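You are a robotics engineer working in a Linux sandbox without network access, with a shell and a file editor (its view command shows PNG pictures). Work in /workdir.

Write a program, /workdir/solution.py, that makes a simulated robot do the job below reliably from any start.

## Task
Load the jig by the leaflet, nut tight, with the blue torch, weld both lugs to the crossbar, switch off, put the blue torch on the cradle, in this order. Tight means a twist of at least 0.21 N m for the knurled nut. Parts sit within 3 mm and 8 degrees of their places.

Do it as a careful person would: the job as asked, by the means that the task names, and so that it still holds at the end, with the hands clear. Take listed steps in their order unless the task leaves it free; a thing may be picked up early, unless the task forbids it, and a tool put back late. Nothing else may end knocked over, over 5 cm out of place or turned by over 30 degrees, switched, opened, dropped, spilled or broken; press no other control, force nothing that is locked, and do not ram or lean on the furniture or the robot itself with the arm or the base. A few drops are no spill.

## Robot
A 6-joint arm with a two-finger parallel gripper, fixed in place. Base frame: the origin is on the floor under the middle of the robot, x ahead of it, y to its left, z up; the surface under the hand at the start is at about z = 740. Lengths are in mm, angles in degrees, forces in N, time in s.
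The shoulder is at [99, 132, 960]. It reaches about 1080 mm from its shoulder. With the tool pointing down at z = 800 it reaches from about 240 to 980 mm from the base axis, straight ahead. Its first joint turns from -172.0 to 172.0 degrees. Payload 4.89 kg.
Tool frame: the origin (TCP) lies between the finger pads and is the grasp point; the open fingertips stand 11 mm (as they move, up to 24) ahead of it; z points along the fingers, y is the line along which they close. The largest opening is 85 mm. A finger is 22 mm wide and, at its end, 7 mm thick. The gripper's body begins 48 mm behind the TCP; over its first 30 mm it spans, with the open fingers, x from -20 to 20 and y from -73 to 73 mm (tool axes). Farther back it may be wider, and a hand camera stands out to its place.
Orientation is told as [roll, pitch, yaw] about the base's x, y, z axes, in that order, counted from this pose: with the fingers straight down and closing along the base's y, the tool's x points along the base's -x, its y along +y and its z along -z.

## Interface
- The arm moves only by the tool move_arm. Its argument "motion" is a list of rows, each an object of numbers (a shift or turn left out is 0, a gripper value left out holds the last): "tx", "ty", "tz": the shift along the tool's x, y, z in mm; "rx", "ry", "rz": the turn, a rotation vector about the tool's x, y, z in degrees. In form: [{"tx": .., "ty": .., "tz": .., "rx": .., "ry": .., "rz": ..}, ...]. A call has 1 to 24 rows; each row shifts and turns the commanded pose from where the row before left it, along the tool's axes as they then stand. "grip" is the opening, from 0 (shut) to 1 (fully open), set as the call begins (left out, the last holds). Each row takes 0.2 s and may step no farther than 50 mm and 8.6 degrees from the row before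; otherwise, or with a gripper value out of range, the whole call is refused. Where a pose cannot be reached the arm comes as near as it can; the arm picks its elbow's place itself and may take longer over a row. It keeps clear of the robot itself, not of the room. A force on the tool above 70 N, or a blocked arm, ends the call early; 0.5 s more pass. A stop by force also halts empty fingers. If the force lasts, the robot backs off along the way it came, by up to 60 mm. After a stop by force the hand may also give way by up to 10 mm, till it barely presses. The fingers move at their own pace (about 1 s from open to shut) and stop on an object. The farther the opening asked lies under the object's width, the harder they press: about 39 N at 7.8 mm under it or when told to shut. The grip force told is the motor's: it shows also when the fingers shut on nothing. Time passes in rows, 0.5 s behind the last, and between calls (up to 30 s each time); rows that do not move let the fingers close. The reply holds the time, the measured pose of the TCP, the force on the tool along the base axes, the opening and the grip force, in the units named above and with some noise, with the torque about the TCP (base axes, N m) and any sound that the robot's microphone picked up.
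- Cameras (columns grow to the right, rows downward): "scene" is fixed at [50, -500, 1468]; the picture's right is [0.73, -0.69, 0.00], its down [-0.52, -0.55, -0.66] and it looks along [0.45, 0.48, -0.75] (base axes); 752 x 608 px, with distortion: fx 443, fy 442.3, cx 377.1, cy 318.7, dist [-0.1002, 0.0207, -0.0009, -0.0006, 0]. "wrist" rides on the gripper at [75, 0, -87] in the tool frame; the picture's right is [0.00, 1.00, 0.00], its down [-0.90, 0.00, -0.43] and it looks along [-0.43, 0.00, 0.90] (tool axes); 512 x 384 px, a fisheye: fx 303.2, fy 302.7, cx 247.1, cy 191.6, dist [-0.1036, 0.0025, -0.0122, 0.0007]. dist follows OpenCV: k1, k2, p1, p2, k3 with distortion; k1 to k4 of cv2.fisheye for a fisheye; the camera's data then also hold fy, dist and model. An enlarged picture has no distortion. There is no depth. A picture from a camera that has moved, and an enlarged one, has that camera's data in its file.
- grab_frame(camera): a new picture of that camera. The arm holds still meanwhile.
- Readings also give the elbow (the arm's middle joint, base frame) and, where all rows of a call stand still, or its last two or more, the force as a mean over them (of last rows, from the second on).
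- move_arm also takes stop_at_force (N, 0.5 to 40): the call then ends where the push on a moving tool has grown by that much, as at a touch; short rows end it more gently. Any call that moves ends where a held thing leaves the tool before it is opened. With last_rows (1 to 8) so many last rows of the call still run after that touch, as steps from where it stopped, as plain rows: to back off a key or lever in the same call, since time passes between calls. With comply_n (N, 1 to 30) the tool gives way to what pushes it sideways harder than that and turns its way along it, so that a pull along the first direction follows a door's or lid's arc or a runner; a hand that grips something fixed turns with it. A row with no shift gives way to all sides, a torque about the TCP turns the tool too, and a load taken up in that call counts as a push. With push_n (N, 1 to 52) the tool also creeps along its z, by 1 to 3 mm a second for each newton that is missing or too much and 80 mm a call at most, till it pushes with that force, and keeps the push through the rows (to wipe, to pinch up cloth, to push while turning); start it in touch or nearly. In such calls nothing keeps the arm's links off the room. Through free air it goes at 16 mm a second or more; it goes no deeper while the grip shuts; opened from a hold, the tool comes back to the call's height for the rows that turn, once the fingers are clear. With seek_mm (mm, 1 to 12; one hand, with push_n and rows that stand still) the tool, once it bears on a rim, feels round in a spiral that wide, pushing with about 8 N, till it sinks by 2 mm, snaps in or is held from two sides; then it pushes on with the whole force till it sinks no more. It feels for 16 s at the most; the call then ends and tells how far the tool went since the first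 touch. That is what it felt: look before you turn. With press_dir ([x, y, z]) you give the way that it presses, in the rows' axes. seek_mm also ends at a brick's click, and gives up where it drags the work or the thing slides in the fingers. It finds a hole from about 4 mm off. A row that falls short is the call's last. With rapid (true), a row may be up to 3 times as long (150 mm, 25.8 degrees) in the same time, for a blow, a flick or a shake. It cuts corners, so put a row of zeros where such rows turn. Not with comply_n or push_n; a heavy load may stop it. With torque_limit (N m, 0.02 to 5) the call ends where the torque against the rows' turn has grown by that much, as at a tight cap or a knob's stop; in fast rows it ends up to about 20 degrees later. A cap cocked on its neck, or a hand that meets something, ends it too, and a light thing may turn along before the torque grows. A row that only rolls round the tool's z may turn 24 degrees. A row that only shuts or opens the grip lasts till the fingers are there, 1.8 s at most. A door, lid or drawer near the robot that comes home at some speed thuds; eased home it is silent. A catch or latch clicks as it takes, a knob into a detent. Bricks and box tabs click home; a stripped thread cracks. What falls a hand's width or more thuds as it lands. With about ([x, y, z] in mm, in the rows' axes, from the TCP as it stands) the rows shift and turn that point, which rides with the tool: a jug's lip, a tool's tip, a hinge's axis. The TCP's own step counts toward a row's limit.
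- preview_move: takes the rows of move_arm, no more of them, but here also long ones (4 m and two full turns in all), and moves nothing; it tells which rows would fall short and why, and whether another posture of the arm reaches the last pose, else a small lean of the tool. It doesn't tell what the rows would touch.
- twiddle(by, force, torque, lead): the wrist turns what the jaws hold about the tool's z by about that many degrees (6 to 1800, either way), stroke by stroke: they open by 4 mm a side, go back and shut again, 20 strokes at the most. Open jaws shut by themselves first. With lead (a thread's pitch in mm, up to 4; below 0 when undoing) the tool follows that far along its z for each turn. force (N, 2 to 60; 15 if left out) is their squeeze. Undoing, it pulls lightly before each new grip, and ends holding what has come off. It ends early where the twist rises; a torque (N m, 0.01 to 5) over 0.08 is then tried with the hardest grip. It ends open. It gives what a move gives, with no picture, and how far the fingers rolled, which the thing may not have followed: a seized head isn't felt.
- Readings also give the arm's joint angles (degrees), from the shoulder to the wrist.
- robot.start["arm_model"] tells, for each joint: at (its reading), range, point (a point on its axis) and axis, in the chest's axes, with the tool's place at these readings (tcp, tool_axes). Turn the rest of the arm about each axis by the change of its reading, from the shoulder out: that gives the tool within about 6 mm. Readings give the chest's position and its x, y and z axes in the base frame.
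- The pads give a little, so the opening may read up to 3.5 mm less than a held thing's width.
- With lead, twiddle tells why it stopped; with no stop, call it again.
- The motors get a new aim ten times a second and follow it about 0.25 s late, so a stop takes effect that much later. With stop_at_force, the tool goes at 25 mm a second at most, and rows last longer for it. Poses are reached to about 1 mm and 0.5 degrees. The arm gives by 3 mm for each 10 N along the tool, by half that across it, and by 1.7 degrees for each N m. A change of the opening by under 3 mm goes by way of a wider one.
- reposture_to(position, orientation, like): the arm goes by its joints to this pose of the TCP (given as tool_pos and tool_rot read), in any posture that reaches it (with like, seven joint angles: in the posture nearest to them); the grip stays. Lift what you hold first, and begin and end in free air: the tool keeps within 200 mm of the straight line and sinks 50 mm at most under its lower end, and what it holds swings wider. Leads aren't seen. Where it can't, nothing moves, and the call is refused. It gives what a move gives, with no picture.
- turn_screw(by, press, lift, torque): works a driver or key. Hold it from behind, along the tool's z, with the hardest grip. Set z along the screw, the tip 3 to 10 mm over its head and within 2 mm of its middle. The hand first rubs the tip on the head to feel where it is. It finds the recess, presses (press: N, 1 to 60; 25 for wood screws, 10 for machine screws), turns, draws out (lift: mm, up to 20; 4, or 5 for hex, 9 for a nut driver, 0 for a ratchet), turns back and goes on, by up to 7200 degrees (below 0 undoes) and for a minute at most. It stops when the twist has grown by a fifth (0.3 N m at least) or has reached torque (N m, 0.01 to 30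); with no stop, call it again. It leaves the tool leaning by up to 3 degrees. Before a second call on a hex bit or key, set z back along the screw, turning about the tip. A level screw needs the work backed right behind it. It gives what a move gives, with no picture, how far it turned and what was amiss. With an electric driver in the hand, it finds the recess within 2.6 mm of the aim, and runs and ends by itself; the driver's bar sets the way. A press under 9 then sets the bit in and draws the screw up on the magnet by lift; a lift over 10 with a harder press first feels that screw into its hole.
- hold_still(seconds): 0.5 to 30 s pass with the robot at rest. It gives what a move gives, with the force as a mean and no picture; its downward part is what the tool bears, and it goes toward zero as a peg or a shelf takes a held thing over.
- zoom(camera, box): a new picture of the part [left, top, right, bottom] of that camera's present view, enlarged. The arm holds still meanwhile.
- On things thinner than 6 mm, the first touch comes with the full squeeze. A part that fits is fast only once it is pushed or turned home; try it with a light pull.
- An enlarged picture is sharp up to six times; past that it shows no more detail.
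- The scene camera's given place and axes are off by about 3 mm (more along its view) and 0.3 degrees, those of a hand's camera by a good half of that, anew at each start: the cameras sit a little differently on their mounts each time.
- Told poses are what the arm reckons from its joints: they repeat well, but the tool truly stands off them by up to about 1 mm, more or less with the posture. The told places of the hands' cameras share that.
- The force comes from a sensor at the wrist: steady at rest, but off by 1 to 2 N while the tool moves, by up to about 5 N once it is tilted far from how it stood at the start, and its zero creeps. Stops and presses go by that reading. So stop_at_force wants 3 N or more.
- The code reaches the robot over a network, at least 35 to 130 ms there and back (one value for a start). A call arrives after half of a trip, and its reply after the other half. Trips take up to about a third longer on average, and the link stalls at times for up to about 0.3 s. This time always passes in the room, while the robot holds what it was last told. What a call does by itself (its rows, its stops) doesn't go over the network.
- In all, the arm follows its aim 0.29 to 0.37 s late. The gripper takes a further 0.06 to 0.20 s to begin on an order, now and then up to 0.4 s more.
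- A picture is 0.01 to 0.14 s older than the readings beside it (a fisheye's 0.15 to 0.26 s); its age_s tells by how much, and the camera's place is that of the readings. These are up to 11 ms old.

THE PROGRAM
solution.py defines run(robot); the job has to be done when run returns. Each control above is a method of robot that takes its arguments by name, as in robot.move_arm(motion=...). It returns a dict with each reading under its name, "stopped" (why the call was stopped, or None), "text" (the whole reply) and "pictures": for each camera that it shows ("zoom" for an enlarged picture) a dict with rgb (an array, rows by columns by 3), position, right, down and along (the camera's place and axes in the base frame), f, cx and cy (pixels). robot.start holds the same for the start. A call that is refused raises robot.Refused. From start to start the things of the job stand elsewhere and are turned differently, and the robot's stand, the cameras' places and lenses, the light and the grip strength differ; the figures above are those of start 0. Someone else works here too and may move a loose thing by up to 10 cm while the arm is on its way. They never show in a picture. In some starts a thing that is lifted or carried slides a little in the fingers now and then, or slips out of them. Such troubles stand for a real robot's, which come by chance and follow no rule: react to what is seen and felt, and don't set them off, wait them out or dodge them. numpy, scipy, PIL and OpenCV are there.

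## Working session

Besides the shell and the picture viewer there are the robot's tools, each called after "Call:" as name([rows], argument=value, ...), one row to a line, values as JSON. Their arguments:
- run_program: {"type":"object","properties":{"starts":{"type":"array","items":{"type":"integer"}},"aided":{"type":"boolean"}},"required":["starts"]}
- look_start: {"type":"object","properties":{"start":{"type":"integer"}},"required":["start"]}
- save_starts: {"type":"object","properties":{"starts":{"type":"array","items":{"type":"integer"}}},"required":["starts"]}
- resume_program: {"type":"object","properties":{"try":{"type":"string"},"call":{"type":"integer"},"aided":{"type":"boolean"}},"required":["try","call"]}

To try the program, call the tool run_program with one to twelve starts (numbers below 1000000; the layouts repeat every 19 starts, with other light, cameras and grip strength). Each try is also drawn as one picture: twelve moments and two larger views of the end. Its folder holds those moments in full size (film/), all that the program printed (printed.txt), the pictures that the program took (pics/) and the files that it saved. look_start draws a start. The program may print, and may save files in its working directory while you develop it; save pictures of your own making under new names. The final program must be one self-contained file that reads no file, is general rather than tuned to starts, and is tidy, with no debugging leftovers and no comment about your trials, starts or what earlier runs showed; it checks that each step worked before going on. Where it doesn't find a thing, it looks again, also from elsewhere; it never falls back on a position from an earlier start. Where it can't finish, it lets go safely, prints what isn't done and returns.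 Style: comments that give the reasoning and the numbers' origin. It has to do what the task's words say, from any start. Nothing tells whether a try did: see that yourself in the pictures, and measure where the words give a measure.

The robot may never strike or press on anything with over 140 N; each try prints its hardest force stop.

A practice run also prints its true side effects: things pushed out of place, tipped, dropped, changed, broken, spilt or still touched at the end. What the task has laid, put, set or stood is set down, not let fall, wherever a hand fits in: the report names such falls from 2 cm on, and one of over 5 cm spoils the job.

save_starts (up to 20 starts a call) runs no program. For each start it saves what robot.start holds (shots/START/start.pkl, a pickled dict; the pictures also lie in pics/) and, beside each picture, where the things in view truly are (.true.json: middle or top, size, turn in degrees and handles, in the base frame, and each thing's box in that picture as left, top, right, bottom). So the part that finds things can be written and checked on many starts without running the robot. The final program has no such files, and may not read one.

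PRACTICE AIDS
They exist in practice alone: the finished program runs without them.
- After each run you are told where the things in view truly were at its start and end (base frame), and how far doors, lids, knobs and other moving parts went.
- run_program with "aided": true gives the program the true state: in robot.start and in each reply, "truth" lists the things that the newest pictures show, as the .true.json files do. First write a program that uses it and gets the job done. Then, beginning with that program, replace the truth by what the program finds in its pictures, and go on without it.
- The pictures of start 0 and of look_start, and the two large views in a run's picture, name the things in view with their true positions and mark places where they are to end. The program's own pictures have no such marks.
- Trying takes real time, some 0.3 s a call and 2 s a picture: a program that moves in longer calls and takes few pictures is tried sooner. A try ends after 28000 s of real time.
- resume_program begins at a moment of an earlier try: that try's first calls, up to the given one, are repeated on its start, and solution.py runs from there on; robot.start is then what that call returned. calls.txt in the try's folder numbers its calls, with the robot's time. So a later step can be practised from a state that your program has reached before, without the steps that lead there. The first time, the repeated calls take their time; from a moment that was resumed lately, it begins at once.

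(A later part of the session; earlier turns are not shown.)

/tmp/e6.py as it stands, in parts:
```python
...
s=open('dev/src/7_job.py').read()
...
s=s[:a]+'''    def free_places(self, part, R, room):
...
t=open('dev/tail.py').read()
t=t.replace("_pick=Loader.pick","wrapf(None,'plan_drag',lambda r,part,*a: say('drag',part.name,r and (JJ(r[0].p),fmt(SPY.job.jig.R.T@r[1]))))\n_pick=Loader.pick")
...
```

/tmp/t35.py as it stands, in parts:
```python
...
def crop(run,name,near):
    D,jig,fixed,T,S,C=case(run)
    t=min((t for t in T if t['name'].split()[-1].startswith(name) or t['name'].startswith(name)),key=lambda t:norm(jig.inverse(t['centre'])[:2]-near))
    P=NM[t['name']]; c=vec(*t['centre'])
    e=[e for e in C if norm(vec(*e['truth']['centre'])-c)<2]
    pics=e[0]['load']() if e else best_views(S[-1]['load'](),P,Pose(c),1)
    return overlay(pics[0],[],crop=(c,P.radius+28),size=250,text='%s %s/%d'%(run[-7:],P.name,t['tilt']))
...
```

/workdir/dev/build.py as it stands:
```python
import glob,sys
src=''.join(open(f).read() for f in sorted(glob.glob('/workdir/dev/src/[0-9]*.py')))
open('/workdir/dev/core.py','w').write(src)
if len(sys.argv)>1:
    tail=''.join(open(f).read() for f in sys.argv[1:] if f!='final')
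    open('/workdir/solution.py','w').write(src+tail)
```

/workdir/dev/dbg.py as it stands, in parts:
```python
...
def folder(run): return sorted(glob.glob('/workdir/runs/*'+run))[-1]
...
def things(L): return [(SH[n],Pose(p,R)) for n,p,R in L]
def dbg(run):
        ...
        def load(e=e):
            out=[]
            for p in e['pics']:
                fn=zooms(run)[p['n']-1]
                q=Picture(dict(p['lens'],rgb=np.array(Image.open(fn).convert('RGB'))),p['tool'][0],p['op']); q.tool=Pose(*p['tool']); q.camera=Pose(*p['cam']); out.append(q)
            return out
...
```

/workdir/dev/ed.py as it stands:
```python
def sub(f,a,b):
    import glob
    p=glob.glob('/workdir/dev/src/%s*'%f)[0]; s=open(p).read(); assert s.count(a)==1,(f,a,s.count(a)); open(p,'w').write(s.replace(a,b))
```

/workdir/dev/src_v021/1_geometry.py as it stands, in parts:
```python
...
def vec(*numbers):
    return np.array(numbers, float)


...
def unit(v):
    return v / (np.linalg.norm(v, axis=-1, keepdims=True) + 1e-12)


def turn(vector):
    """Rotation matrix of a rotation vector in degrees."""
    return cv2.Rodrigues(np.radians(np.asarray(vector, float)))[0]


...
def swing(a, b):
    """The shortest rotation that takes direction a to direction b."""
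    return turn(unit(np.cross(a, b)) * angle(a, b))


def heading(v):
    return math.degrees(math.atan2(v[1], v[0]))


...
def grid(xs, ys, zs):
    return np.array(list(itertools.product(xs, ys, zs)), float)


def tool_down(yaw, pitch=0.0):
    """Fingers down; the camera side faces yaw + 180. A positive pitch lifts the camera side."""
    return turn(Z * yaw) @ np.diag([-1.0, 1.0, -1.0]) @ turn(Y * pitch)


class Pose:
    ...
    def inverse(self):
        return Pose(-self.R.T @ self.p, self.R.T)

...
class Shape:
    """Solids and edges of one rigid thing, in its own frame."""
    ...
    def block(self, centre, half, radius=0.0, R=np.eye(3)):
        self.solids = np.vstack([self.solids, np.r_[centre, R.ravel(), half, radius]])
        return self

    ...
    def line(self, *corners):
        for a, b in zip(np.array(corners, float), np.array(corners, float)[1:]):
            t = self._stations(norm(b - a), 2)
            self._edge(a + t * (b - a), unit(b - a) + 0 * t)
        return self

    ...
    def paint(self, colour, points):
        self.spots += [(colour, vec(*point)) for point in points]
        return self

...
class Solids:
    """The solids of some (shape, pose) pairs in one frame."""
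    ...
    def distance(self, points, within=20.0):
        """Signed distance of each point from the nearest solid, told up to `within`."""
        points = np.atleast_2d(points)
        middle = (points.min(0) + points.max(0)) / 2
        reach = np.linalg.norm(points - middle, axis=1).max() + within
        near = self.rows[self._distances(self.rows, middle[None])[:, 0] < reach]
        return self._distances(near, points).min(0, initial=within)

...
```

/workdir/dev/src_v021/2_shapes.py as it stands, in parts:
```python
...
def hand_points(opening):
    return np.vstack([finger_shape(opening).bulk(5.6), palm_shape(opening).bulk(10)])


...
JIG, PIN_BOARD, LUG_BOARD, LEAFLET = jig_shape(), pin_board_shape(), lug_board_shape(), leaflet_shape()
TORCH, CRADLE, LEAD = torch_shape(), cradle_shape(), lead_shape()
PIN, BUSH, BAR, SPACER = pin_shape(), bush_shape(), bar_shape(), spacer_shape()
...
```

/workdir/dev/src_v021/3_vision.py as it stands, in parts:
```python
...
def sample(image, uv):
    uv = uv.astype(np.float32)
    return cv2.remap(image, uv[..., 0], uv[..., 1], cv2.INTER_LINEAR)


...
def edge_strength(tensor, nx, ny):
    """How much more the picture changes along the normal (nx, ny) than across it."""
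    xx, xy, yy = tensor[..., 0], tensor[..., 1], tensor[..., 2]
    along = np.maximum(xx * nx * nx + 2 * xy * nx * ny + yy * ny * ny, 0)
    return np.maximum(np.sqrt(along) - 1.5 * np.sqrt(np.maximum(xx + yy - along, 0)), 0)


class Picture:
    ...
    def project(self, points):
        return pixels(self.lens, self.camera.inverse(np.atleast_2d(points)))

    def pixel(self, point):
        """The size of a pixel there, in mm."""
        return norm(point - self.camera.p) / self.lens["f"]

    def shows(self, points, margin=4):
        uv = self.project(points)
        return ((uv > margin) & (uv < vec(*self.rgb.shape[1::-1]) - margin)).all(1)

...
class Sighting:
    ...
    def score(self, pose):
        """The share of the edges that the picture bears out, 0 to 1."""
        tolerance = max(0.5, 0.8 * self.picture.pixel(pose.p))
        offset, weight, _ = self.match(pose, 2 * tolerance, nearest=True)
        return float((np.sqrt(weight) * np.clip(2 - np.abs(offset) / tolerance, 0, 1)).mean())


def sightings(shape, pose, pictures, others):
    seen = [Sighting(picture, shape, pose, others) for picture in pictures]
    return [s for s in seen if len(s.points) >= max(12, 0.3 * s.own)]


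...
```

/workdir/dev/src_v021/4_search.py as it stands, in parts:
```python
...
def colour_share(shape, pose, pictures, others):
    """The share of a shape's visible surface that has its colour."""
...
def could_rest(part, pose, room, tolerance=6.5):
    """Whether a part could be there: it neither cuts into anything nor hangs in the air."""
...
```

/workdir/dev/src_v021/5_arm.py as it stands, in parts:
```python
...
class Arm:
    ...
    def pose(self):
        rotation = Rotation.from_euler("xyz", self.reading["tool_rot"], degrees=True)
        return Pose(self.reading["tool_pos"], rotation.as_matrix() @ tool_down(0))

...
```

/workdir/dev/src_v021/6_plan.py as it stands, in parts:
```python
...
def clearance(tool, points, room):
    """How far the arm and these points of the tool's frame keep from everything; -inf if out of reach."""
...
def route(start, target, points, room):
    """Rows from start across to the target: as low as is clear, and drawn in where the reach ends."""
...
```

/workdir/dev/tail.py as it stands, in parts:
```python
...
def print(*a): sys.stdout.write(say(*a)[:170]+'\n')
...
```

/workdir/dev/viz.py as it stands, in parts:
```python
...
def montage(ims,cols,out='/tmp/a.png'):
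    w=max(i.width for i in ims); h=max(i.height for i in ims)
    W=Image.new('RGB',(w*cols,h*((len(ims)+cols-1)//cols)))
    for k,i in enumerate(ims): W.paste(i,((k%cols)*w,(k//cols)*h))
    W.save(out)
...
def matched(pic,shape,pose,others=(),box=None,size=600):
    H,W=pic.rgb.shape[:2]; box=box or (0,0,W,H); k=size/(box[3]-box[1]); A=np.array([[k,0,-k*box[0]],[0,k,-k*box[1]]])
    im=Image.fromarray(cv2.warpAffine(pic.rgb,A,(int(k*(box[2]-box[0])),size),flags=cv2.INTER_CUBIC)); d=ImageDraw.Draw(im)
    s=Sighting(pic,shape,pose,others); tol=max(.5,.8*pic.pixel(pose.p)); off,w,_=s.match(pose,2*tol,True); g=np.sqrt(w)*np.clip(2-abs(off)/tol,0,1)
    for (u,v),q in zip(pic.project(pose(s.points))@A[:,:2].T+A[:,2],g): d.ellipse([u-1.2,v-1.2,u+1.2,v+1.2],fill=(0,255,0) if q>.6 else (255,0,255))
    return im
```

View /workdir/start0/pics/000_scene.png

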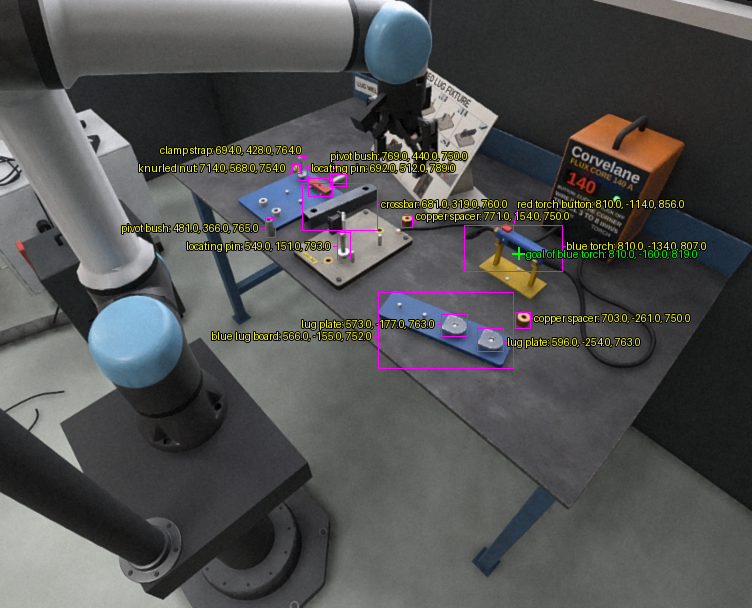

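```bash
cd /workdir; python3 dev/build.py; cat > /tmp/l1.py <<'E'
import sys; sys.path.insert(0,'/workdir/dev')
from dbg import *
import json
D=dbg('021_start38')
e=[e for e in D['pics'] if e['tag']=='survey' and e['n']<=520][-1]
jig=Pose(*e['pose']); fixed=things(e['others'])
lf=dict(fixed)[LEAFLET]
print(jig.inverse(lf.p),heading((jig.inverse@lf).R[:,0]), jig.p, heading(jig.R[:,0]))
a=Pose(jig((265.2,-191,141.9)),Rotation.from_euler('xyz',[0,-20,30],degrees=True).as_matrix()@tool_down(0))
b=Pose(jig((337.3,266,141.8)),a.R)
room=Solids(fixed+things(e['loose']))
rows=route(a,b,hand_points(85),room)
for r in rows: print(jig.inverse(r.p).round(), round(clearance(r,hand_points(85),room),1), round(clearance(r,hand_points(85),Solids([(LEAFLET,lf)])),1), lf.inverse(r.p).round())
up=unit(vec(0,193,265))
card=Shape('c',4).line((-210,0,0),(210,0,0),vec(210,0,0)+328*up,vec(-210,0,0)+328*up,(-210,0,0))
ims=[]
import os
f=folder('021_start38')
print(sorted(os.listdir(f+'/pics'))[:6])
for cam in ('scene','wrist'):
    fn=glob.glob(f+'/pics/000_%s.png'%cam)
    if not fn: continue
    d=json.load(open(fn[0][:-4]+'.json')); print(d.keys())
E
python3 /tmp/l1.py; ls shots | head -30; ls shots/38 2>/dev/null
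```

```text
[302.81483039 144.03884232 -14.96673352] -108.98391702731031 [599.69898937 170.02362207 755.44563379] -0.32736033078427657
[ 271. -153.  142.] 20.0 20.0 [291.  67. 156.]
[ 277. -115.  142.] 20.0 20.0 [253.  61. 156.]
[283. -77. 142.] 20.0 20.0 [215.  54. 156.]
[289. -39. 142.] 12.7 12.7 [177.  47. 156.]
[295.  -1. 142.] 18.2 18.2 [139.  41. 157.]
[301.  37. 142.] 20.0 20.0 [101.  34. 157.]
[307.  76. 142.] 20.0 20.0 [ 63.  27. 157.]
[313. 114. 142.] 20.0 20.0 [ 25.  21. 157.]
[319. 152. 142.] 20.0 20.0 [-13.  14. 157.]
[325. 190. 142.] 20.0 20.0 [-50.   7. 157.]
[331. 228. 142.] 20.0 20.0 [-88.   0. 157.]
[337. 266. 142.] 20.0 20.0 [-126.   -6.  157.]
['000_scene.json', '000_scene.png', '000_wrist.json', '000_wrist.png', '002_zoom.json', '002_zoom.png']
dict_keys(['position', 'right', 'down', 'along', 'f', 'cx', 'cy', 'fy', 'dist', 'model', 'age_s'])
dict_keys(['position', 'right', 'down', 'along', 'f', 'cx', 'cy', 'fy', 'dist', 'model', 'age_s'])
0
1
10
11
12
13
14
15
16
17
18
2
3
4
5
6
7
8
9
```

```bash
cd /workdir; cat >> /tmp/l1.py <<'E'
    p=Picture(dict(d,rgb=np.array(Image.open(fn[0]).convert('RGB'))))
    im=Image.fromarray(p.rgb).resize((p.rgb.shape[1]*2,p.rgb.shape[0]*2),Image.BICUBIC); dr=ImageDraw.Draw(im)
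    for u,v in p.project(lf(card.points))*2: dr.ellipse([u-1,v-1,u+1,v+1],fill='lime')
    for u,v in p.project(np.array([r.p for r in rows]))*2: dr.ellipse([u-2,v-2,u+2,v+2],fill='red')
    c=p.project(lf((0,60,80)))[0]*2
    ims.append(im.crop((c[0]-300,c[1]-250,c[0]+300,c[1]+250)))
ims+= [Image.open(f+'/film/06_1246s.png').convert('RGB').resize((600,500)),Image.open(f+'/film/07_1562s.png').convert('RGB').resize((600,500))]
montage(ims,2)
E
python3 /tmp/l1.py >/dev/null
```

```text
(no output)
```

View /tmp/a.png

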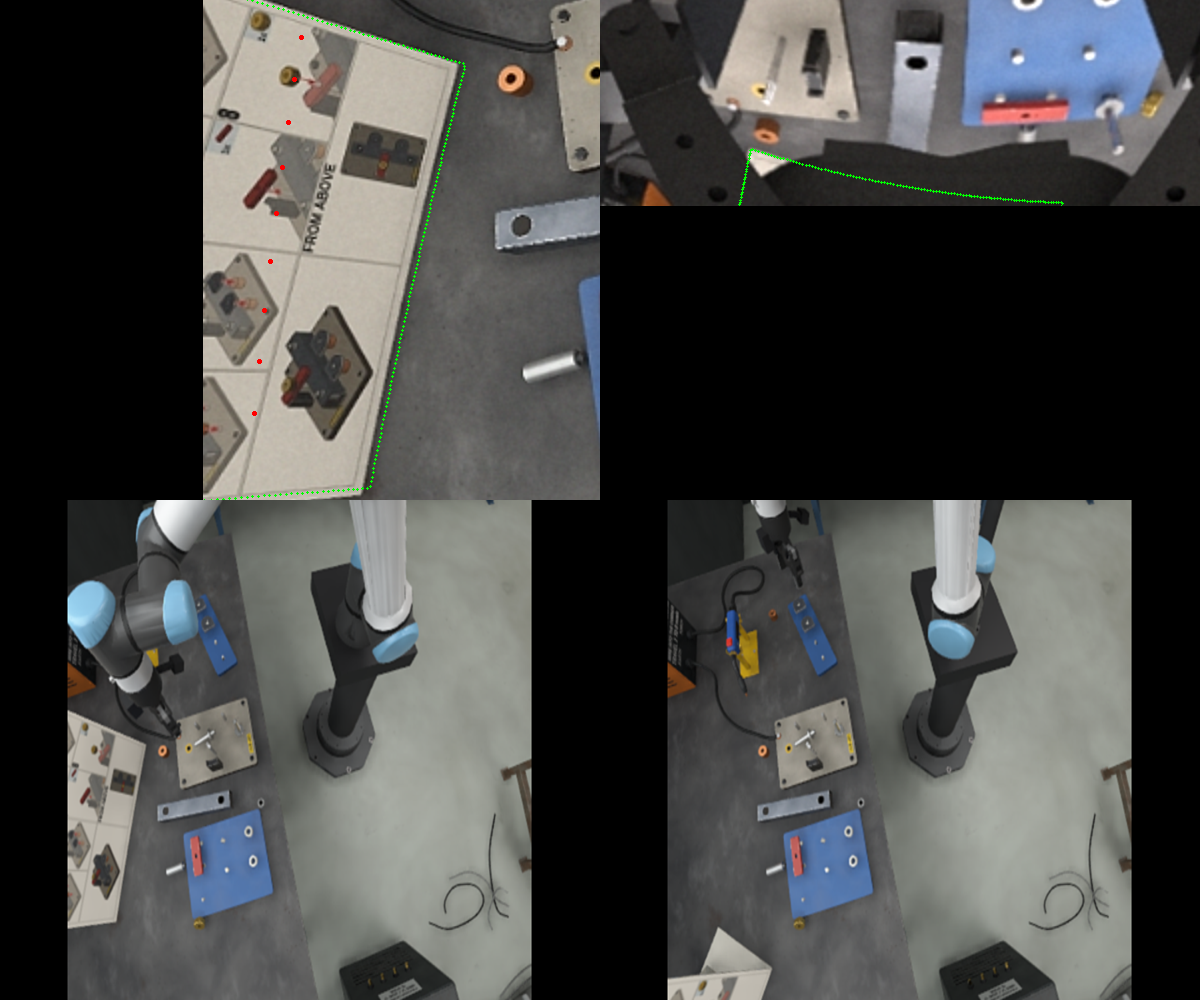

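```bash
cd /workdir; cat > /tmp/l2.py <<'E'
import sys; sys.path.insert(0,'/workdir/dev')
from dbg import *
import json
up=unit(vec(0,193,265))
card=Shape('c',6).line((-210,0,0),(210,0,0),vec(210,0,0)+328*up,vec(-210,0,0)+328*up,(-210,0,0))
ims=[]
for f in sorted(glob.glob('/workdir/runs/017_*'))+sorted(glob.glob('/workdir/runs/021_*'))[:2]:
    run=f.split('/')[-1]
    D=pickle.load(open(f+'/dbg.pkl','rb'))
    e=[e for e in D['pics'] if e['tag']=='survey'][0]
    jig=Pose(*e['pose']); fixed=things(e['others'])
    if LEAFLET not in dict(fixed): print(run,'none'); continue
    lf=dict(fixed)[LEAFLET]
    print(run,jig.inverse(lf.p).round(),round(heading((jig.inverse@lf).R[:,0])))
    d=json.load(open(f+'/pics/000_scene.json'))
    p=Picture(dict(d,rgb=np.array(Image.open(f+'/pics/000_scene.png').convert('RGB'))))
    im=Image.fromarray(p.rgb).resize((p.rgb.shape[1]*2,p.rgb.shape[0]*2),Image.BICUBIC); dr=ImageDraw.Draw(im)
    for u,v in p.project(lf(card.points))*2: dr.ellipse([u-1,v-1,u+1,v+1],fill='lime')
    c=p.project(lf((0,90,120)))[0]*2
    ims.append(im.crop((c[0]-200,c[1]-200,c[0]+200,c[1]+200)))
montage(ims,4)
E
python3 /tmp/l2.py
```

```text
017_start100 [291. 158. -14.] -106
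017_start101 [344.  43. -16.] -76
017_start102 [361.  72. -12.] -96
017_start103 [329.  60. -16.] -73
017_start112 [260. 143. -16.] -82
017_start95 [303. 143. -12.] -109
017_start96 [260. 153. -13.] -94
017_start97 [294.  22. -15.] -77
017_start98 [319.  13. -17.] -77
017_start99 [336.  10. -16.] -72
021_start23 [331.  27. -16.] -72
021_start28 [307.  47. -16.] -75
```

View /tmp/a.png

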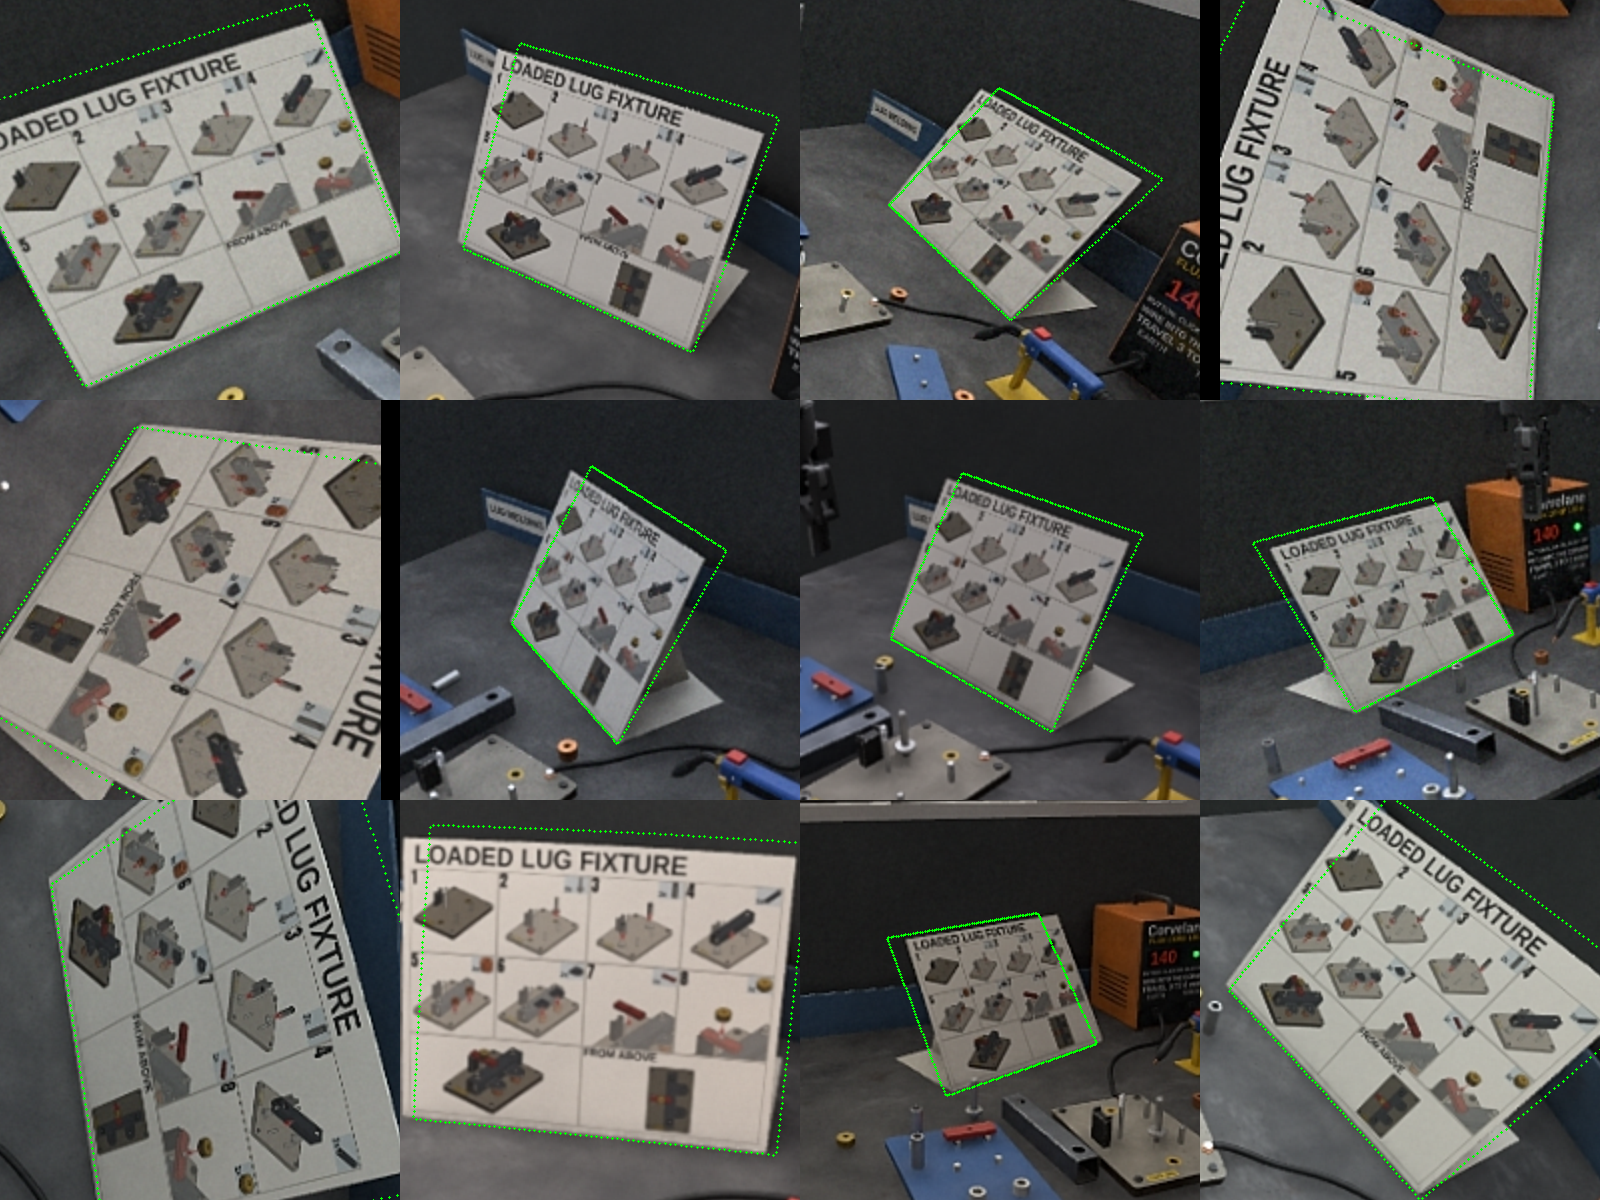

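```bash
cd /workdir; cat > /tmp/l3.py <<'E'
import sys; sys.path.insert(0,'/workdir/dev')
from dbg import *
import json
P=[]
for f in sorted(glob.glob('/workdir/runs/017_*'))+sorted(glob.glob('/workdir/runs/021_*'))+sorted(glob.glob('/workdir/runs/019_*')):
    D=pickle.load(open(f+'/dbg.pkl','rb'))
    e=[e for e in D['pics'] if e['tag']=='survey'][0]
    fixed=things(e['others'])
    if LEAFLET not in dict(fixed): print(f,'none'); continue
    d=json.load(open(f+'/pics/000_scene.json'))
    P.append((Picture(dict(d,rgb=np.array(Image.open(f+'/pics/000_scene.png').convert('RGB')))),dict(fixed)[LEAFLET],f,Pose(*e['pose'])))
def card(y,z):
    return Shape('c',8).line((210,0,0),(210,y,z),(-210,y,z),(-210,0,0))
res=[]
for y in range(100,200,8):
    for z in range(250,305,5):
        c=card(y,z); tot=[]
        for p,lf,f,_ in P:
            pts=lf(c.points); k=p.shows(pts)
            if k.sum()<10: continue
            uv=p.project(pts[k]); t=unit(p.project(pts[k]+c.tangents[k]@lf.R.T)-uv); n=np.c_[-t[:,1],t[:,0]]
            s=np.linspace(-2,2,5)
            T=sample(p.tensor,uv[:,None]+n[:,None]*s[:,None])
            tot.append(np.minimum(edge_strength(T,n[:,:1],n[:,1:]).max(1),.2).mean())
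        res.append((np.mean(tot),y,z))
res.sort(reverse=True); print(res[:8])
y,z=res[0][1:]; c=card(y,z).line((210,0,0),(-210,0,0)); ims=[]
for p,lf,f,jig in P:
    print(f[-12:],jig.inverse(lf.p).round(),round(heading((jig.inverse@lf).R[:,0])),end='; ')
    im=Image.fromarray(p.rgb); dr=ImageDraw.Draw(im)
    for u,v in p.project(lf(c.points)): dr.point([u,v],fill='lime')
    m=p.project(lf((0,90,120)))[0]
    ims.append(im.crop((m[0]-110,m[1]-110,m[0]+110,m[1]+110)))
montage(ims,7)
E
python3 /tmp/l3.py
```

```text
[(np.float64(0.16159689461612414), 148, 265), (np.float64(0.15991606217832427), 140, 270), (np.float64(0.1582536129266137), 148, 270), (np.float64(0.15395715141284058), 140, 275), (np.float64(0.1534163165697919), 156, 260), (np.float64(0.15130441790451798), 156, 265), (np.float64(0.15118254947579474), 132, 275), (np.float64(0.14997347843693717), 140, 265)]
017_start100 [291. 158. -14.] -106; 017_start101 [344.  43. -16.] -76; 017_start102 [361.  72. -12.] -96; 017_start103 [329.  60. -16.] -73; 017_start112 [260. 143. -16.] -82; /017_start95 [303. 143. -12.] -109; /017_start96 [260. 153. -13.] -94; /017_start97 [294.  22. -15.] -77; /017_start98 [319.  13. -17.] -77; /017_start99 [336.  10. -16.] -72; /021_start23 [331.  27. -16.] -72; /021_start28 [307.  47. -16.] -75; /021_start32 [276. 185. -13.] -102; /021_start34 [263. 151. -14.] -77; /021_start38 [303. 144. -15.] -109; /021_start41 [320.  14. -16.] -77; /021_start43 [291. 158. -13.] -105; /021_start55 [260. 143. -15.] -82; /019_start23 [336.   9. -16.] -72; /019_start25 [345.  43. -16.] -76; /019_start27 [333.  49. -16.] -74; /019_start28 [308.  46. -17.] -75; /019_start30 [357. 117. -14.] -97; /019_start32 [276. 185. -13.] -102; /019_start40 [296.  23. -17.] -77; /019_start41 [319.  14. -15.] -77; 
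```

View /tmp/a.png

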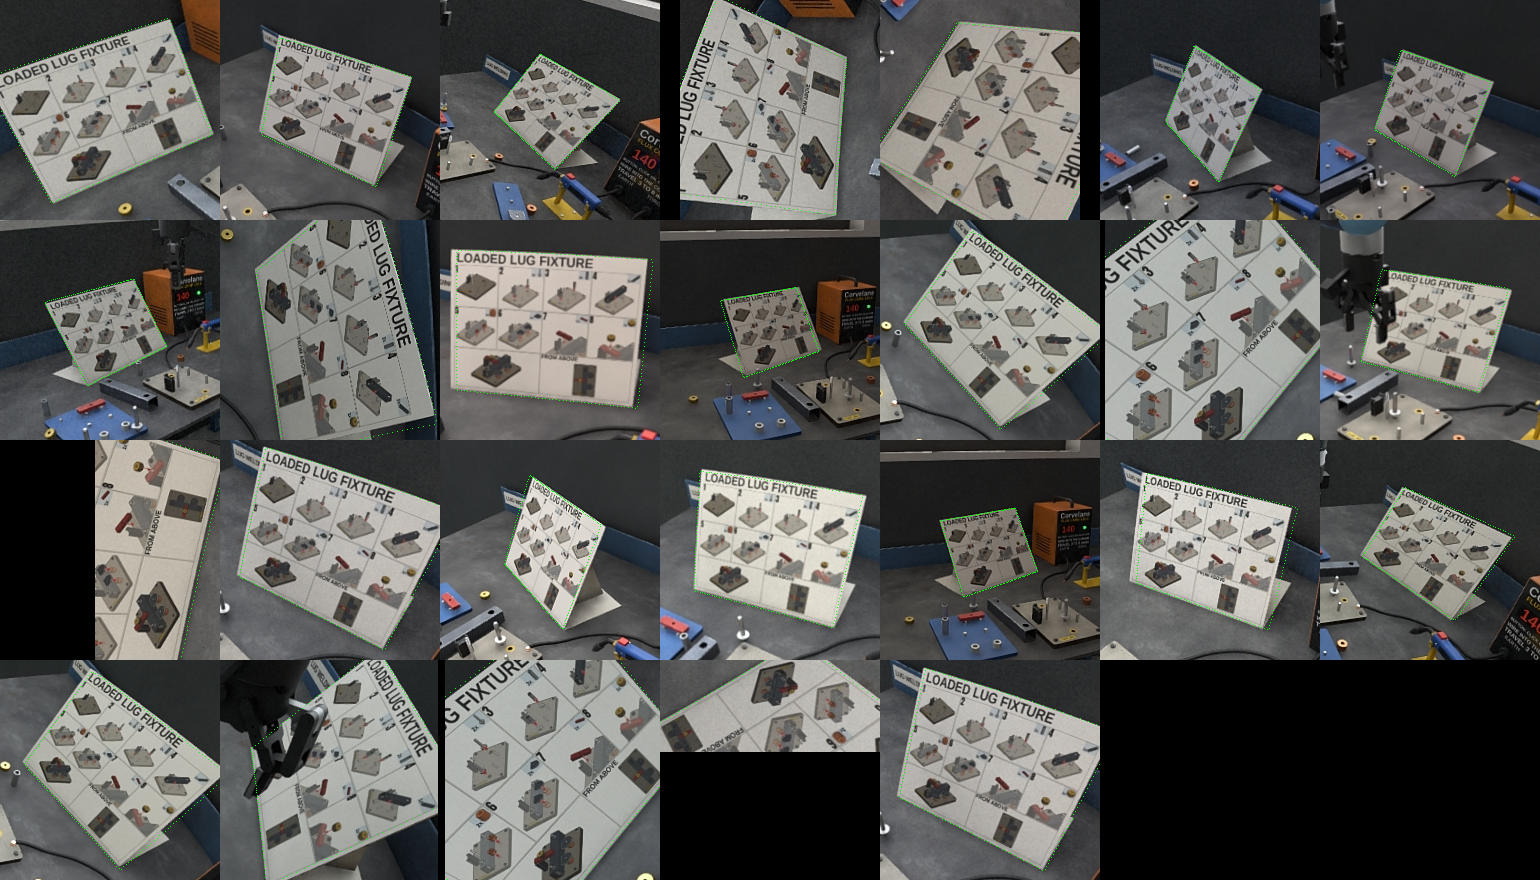

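```bash
cd /workdir; cat > /tmp/e1.py <<'E'
import sys; sys.path.insert(0,'/workdir/dev')
from ed import sub
sub('2','''    """A card 420 wide that leans back on a strut; the origin is the middle of its lower edge."""
    up = unit(vec(0, 193, 265))
    leaflet = Shape("leaflet", 8).line(*grid((-210, 210), [0], [1]))
    for x in (-210, 210):
        leaflet.line(vec(x, 0, 0), vec(x, 0, 0) + 80 * up)
    leaflet.block(164 * up + vec(0, 2, -2), (210, 2, 164), R=swing(Z, up)).block((0, 160, 100), (210, 10, 100))
    leaflet.block(82 * up + vec(0, 22, -16), (210, 25, 82), R=swing(Z, up)).block((0, 100, 0), (210, 95, 7))
    return leaflet.paint("shiny", grid(np.linspace(-200, 200, 6), [0], [0]) + 8 * up)
''','''    """A card 420 by 303 that leans back by 28 degrees on a strut; the origin is the middle of its lower edge."""
    card = Pose(R=turn(X * -28))
    leaflet = Shape("leaflet", 8).line(*grid((-210, 210), [0], [1]))
    for x in (-210, 210):
        leaflet.line(*card(grid([x], [0], (0, 80))))
    leaflet.block(card((0, 21, 152)), (210, 20, 152), R=card.R).block((0, 100, 0), (210, 95, 7))
    # It is too light for a touch to be felt, so its upper part is taken to be 15 larger all round.
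    leaflet.block(card((0, 15, 202)), (225, 30, 116), R=card.R).block((0, 140, 90), (210, 50, 90))
    return leaflet.paint("shiny", card(grid(np.linspace(-200, 200, 6), [0], [8])))
''')
E
python3 /tmp/e1.py; python3 dev/build.py; cat > /tmp/l4.py <<'E'
import sys; sys.path.insert(0,'/workdir/dev')
from dbg import *
import json
ims=[]
def boxes(shape,rows):
    s=Shape('b',5)
    for r in rows:
        P=Pose(r[:3],r[3:12].reshape(3,3)); h=r[12:15]
        C=grid((-1,1),(-1,1),(-1,1))
        for a,b in itertools.combinations(C,2):
            if abs(a-b).sum()==2: s.line(P(a*h),P(b*h))
    return s
for f in sorted(glob.glob('/workdir/runs/017_*'))+sorted(glob.glob('/workdir/runs/021_*'))[:2]:
    D=pickle.load(open(f+'/dbg.pkl','rb'))
    e=[e for e in D['pics'] if e['tag']=='survey'][0]
    fixed=dict(things(e['others']))
    d=json.load(open(f+'/pics/000_scene.json'))
    p=Picture(dict(d,rgb=np.array(Image.open(f+'/pics/000_scene.png').convert('RGB'))))
    im=Image.fromarray(p.rgb); dr=ImageDraw.Draw(im)
    for u,v in p.project(fixed[CRADLE](boxes(CRADLE,CRADLE.solids[-1:]).points)): dr.point([u,v],fill='lime')
    for u,v in p.project(fixed[LEAFLET](boxes(LEAFLET,LEAFLET.solids[2:3]).points)): dr.point([u,v],fill='red')
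    m=p.project(fixed[CRADLE]((0,-250,40)))[0]
    ims.append(im.crop((m[0]-190,m[1]-150,m[0]+190,m[1]+150)))
montage(ims,4)
E
python3 /tmp/l4.py
```

```text
(no output)
```

View /tmp/a.png

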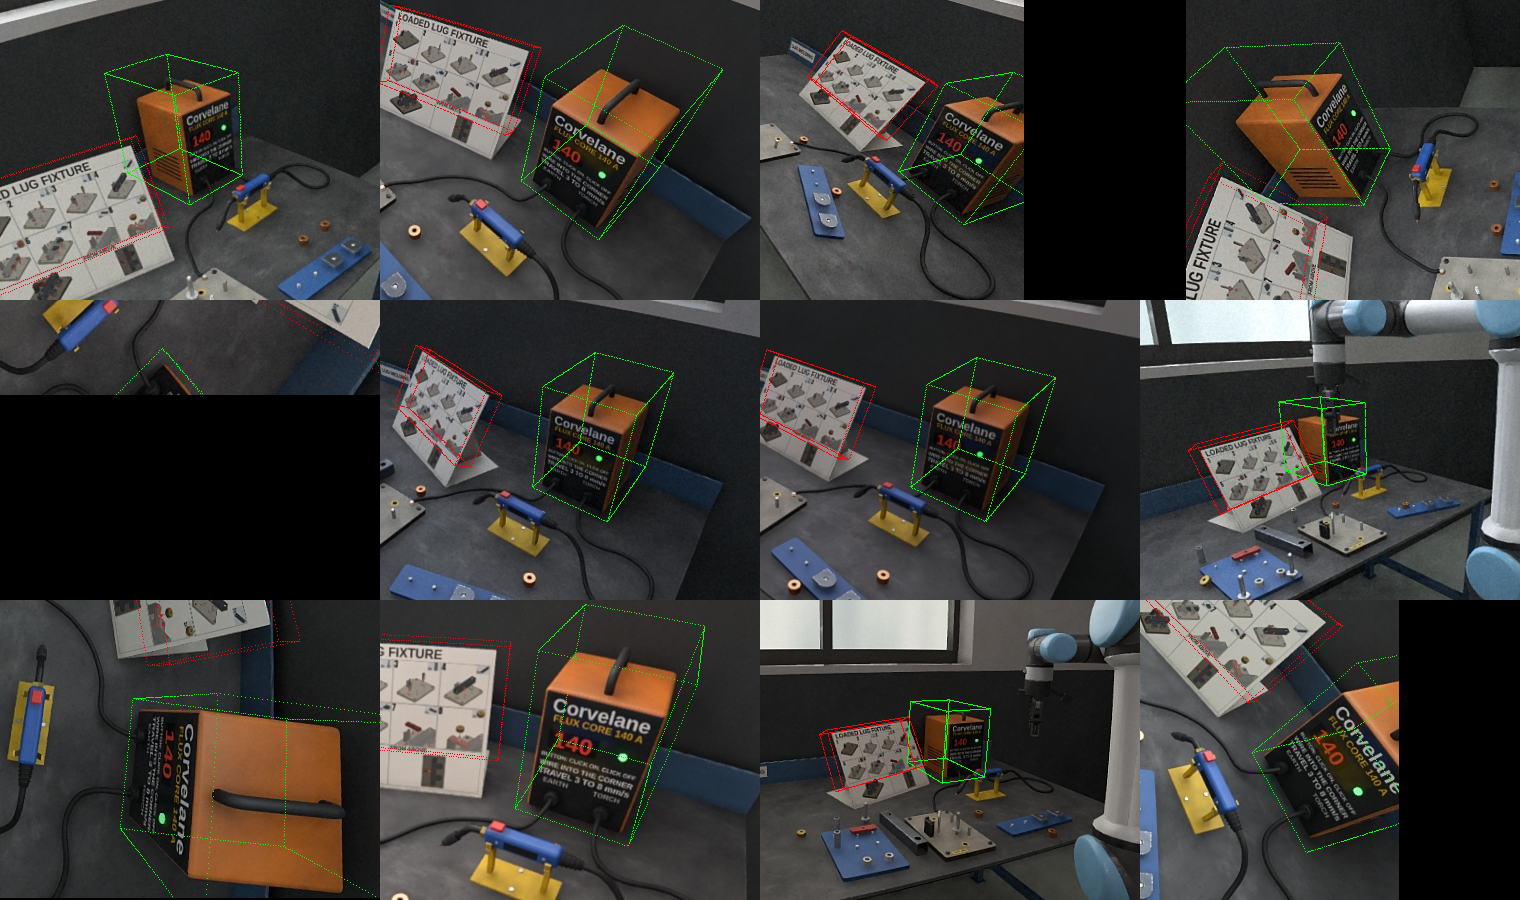

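```bash
cd /workdir; grep -E "exam|Once|DROP" runs/021_start38/log.txt | cut -c1-120 | head -50; echo; grep -E "exam|Once|DROP|novel" runs/021_start55/log.txt | cut -c1-120 | head -40
```

```text
[32 t66] exam pin [-51.3 -19.2 37.3] tilt 0 0.82
[40 t80] DROP pin up 60
[42 t83] Once more: the pin slipped out of the fingers
[66 t116] exam pin [25.6 -6.8 8.9] tilt 100 0.53
[70 t134] exam pin [25.9 -6.7 7.7] tilt 100 0.39
[70 t134] Once more: the pin isn't where it was seen
[94 t178] exam pin [25.4 -6.6 8.9] tilt 100 0.51
[98 t193] exam pin [25.3 -6.8 7.3] tilt 99 0.43
[102 t208] exam pin [25.0 -6.3 11.2] tilt 99 0.56
[106 t224] exam pin [25.9 -6.6 9.5] tilt 100 0.50
[110 t241] exam pin [25.8 -7.4 6.5] tilt 100 0.44
[132 t303] exam pin [90.6 343.0 32.9] tilt 0 0.91
[156 t345] exam pin [-15.0 -404.4  20.5] tilt 47 0.28
[156 t345] Once more: the pin isn't where it was seen
[180 t393] exam pin [26.0 -6.7 8.0] tilt 100 0.43
[184 t412] exam pin [25.6 -6.8 7.0] tilt 100 0.41
[188 t428] exam pin [-13.7 -13.0 17.5] tilt 81 0.35
[192 t446] exam pin [25.5 -5.9 10.8] tilt 99 0.52
[196 t464] exam pin [25.6 -7.4 7.3] tilt 100 0.44
[238 t557] exam pin [101.8 -57.0 29.6] tilt 147 0.28
[238 t557] Once more: the pin isn't where it was seen
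[262 t605] exam pin [26.0 -6.6 7.6] tilt 100 0.42
[266 t622] exam pin [39.6 1.9 19.8] tilt 79 0.26
[270 t638] exam pin [25.0 -6.4 11.5] tilt 99 0.58
[274 t656] exam pin [25.2 -6.2 11.5] tilt 99 0.53
[278 t672] exam pin [25.7 -7.4 7.1] tilt 100 0.43
[282 t696] exam pin [ 9.1 -402.5  10.2] tilt 111 0.26
[282 t696] Once more: the pin isn't where it was seen
[306 t741] exam pin [25.9 -6.6 7.6] tilt 100 0.42
[310 t758] exam pin [24.5 -9.1 18.1] tilt 82 0.28
[314 t775] exam pin [-13.7 -12.8 18.3] tilt 80 0.36
[318 t791] exam pin [25.7 -6.3 10.8] tilt 99 0.53
[322 t807] exam pin [25.8 -7.6 6.8] tilt 100 0.44
[344 t860] exam pin [-154.0 188.8  24.4] tilt 116 0.24
[368 t911] exam pin [354.5 -319.9  10.8] tilt 54 0.19
[372 t928] exam pin [294.3 -658.7  11.5] tilt 53 0.27
[376 t945] exam pin [299.7 -478.4  19.9] tilt 30 0.23
[380 t964] exam pin [106.8 -38.9 35.3] tilt 30 0.28
[380 t964] Once more: the pin isn't where it was seen
[404 t1010] exam pin [26.2 -7.0 8.7] tilt 100 0.42
[408 t1028] exam pin [25.3 -6.6 7.3] tilt 99 0.41
[412 t1044] exam pin [25.2 -6.5 11.3] tilt 99 0.58
[416 t1060] exam pin [25.5 -5.9 10.9] tilt 99 0.55
[420 t1076] exam pin [25.8 -7.5 7.0] tilt 99 0.45
[442 t1133] exam pin [-72.9 254.2 41.7] tilt 147 0.19
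[442 t1133] Once more: the pin isn't where it was seen
[466 t1181] exam pin [25.5 -7.1 9.1] tilt 100 0.52
[470 t1197] exam pin [25.2 -6.9 7.0] tilt 100 0.45
[474 t1216] exam pin [25.4 -6.4 10.8] tilt 99 0.59
[478 t1233] exam pin [25.4 -6.2 11.0] tilt 99 0.52

[32 t66] exam pin [-66.7 -42.3 37.0] tilt 0 0.81
[41 t82] DROP pin row 4/4 [-84.5  0.5 156.5]
[43 t85] Once more: the pin slipped out of the fingers
[63 t109] novel [-62 44] [-102  46] [-22 46] [-84 10] [-44 80] [-40 10]
[67 t117] exam pin [-70.8 44.7 11.6] tilt 99 0.54
[71 t135] exam pin [-69.6 44.3  8.0] tilt 100 0.41
[71 t135] Once more: the pin isn't where it was seen
[91 t173] novel [-62 44] [-102  46] [-22 46] [-84 10] [-40 10] [-44 80]
[95 t181] exam pin [-70.5 44.3 10.2] tilt 100 0.52
[99 t196] exam pin [-69.4 43.9  8.9] tilt 100 0.51
[103 t211] exam pin [-70.1 44.6  9.3] tilt 100 0.52
[107 t225] exam pin [-69.9 44.4  9.5] tilt 101 0.57
[111 t242] exam pin [-70.0 45.2  9.5] tilt 99 0.57
[135 t302] exam pin [141.0 106.1 21.5] tilt 0 0.80
[155 t337] Once more: no pin is in sight
[175 t363] novel [-62 44] [-102  46] [-22 46] [-44 80] [-84 10] [-40 10]
[179 t371] exam pin [-70.7 44.2 11.2] tilt 100 0.52
[183 t388] exam pin [-69.8 44.0  9.9] tilt 100 0.50
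[187 t406] exam pin [-70.2 44.9  9.4] tilt 99 0.52
[191 t424] exam pin [-69.9 43.9  8.4] tilt 100 0.43
[195 t444] exam pin [-70.6 43.4 11.0] tilt 99 0.49
[199 t466] exam pin [-107.8 261.9  11.3] tilt 71 0.18
[199 t466] Once more: the pin isn't where it was seen
[219 t506] novel [-62 46] [-102  44] [-22 44] [-44 10] [398 -442] [-40 80]
[223 t515] exam pin [-70.7 44.2 11.1] tilt 100 0.51
[227 t534] exam pin [-70.7 44.2 12.2] tilt 99 0.52
[231 t554] exam pin [-70.5 44.7 10.8] tilt 99 0.52
[235 t574] exam pin [-69.9 45.1  9.6] tilt 100 0.50
[255 t620] novel
[259 t635] exam pin [-27.7 -434.1  23.4] tilt 157 0.22
[259 t635] Once more: the pin isn't where it was seen
[279 t671] novel [-62 44] [-102  46] [-22 46] [-44 80] [-40 10] [-84 10]
[283 t680] exam pin [-70.8 44.6 11.5] tilt 100 0.54
[287 t698] exam pin [-70.0 43.5 11.0] tilt 100 0.47
[291 t715] exam pin [-70.3 44.6  9.4] tilt 98 0.52
[295 t733] exam pin [-70.0 44.0  9.1] tilt 100 0.52
[299 t751] exam pin [-70.1 44.9 10.4] tilt 99 0.60
[319 t795] novel [174 -534]
[323 t803] exam pin [141.7 -516.3  44.1] tilt 41 0.24
[367 t892] exam pin [-70.7 44.7 11.7] tilt 100 0.53
```

```bash
cd /workdir; cat > /tmp/p1.py <<'E'
import sys; sys.path.insert(0,'/workdir/dev')
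from dbg import *
ims=[]
for run,ns in (('021_start38',(66,70)),('021_start55',(67,71))):
    D=dbg(run)
    for e in D['pics']:
        if e['n'] in ns and e['tag']=='exam':
            pics=e['load'](); pose=Pose(*e['pose']); o=things(e['others'])
            seen=sightings(PIN,pose,pics,o)
            print(run,e['n'],[round(s.score(pose),2) for s in seen],colour_share(PIN,pose,pics,o),could_rest(PIN,pose,Solids(o),3),Solids(o).distance(pose(PIN.body)).min(),[p.rgb.shape for p in pics],[round(p.pixel(pose.p),2) for p in pics])
            ims+=[matched(p,PIN,pose,o,size=400) for p in pics]
montage(ims,4)
E
python3 /tmp/p1.py
```

```text
021_start38 66 [0.49, 0.56] 1.0 True -2.8572945057733463 [(512, 512, 3), (512, 512, 3)] [0.26, 0.26]
021_start38 70 [0.53, 0.46] 1.0 False -4.314375396498457 [(512, 512, 3), (512, 512, 3)] [0.27, 0.27]
021_start55 67 [0.5, 0.57] 0.9375 True -0.34875082274003333 [(512, 512, 3), (512, 512, 3)] [0.26, 0.25]
021_start55 71 [0.51, 0.53] 0.9375 False -4.027123971051271 [(512, 512, 3), (512, 512, 3)] [0.27, 0.27]
```

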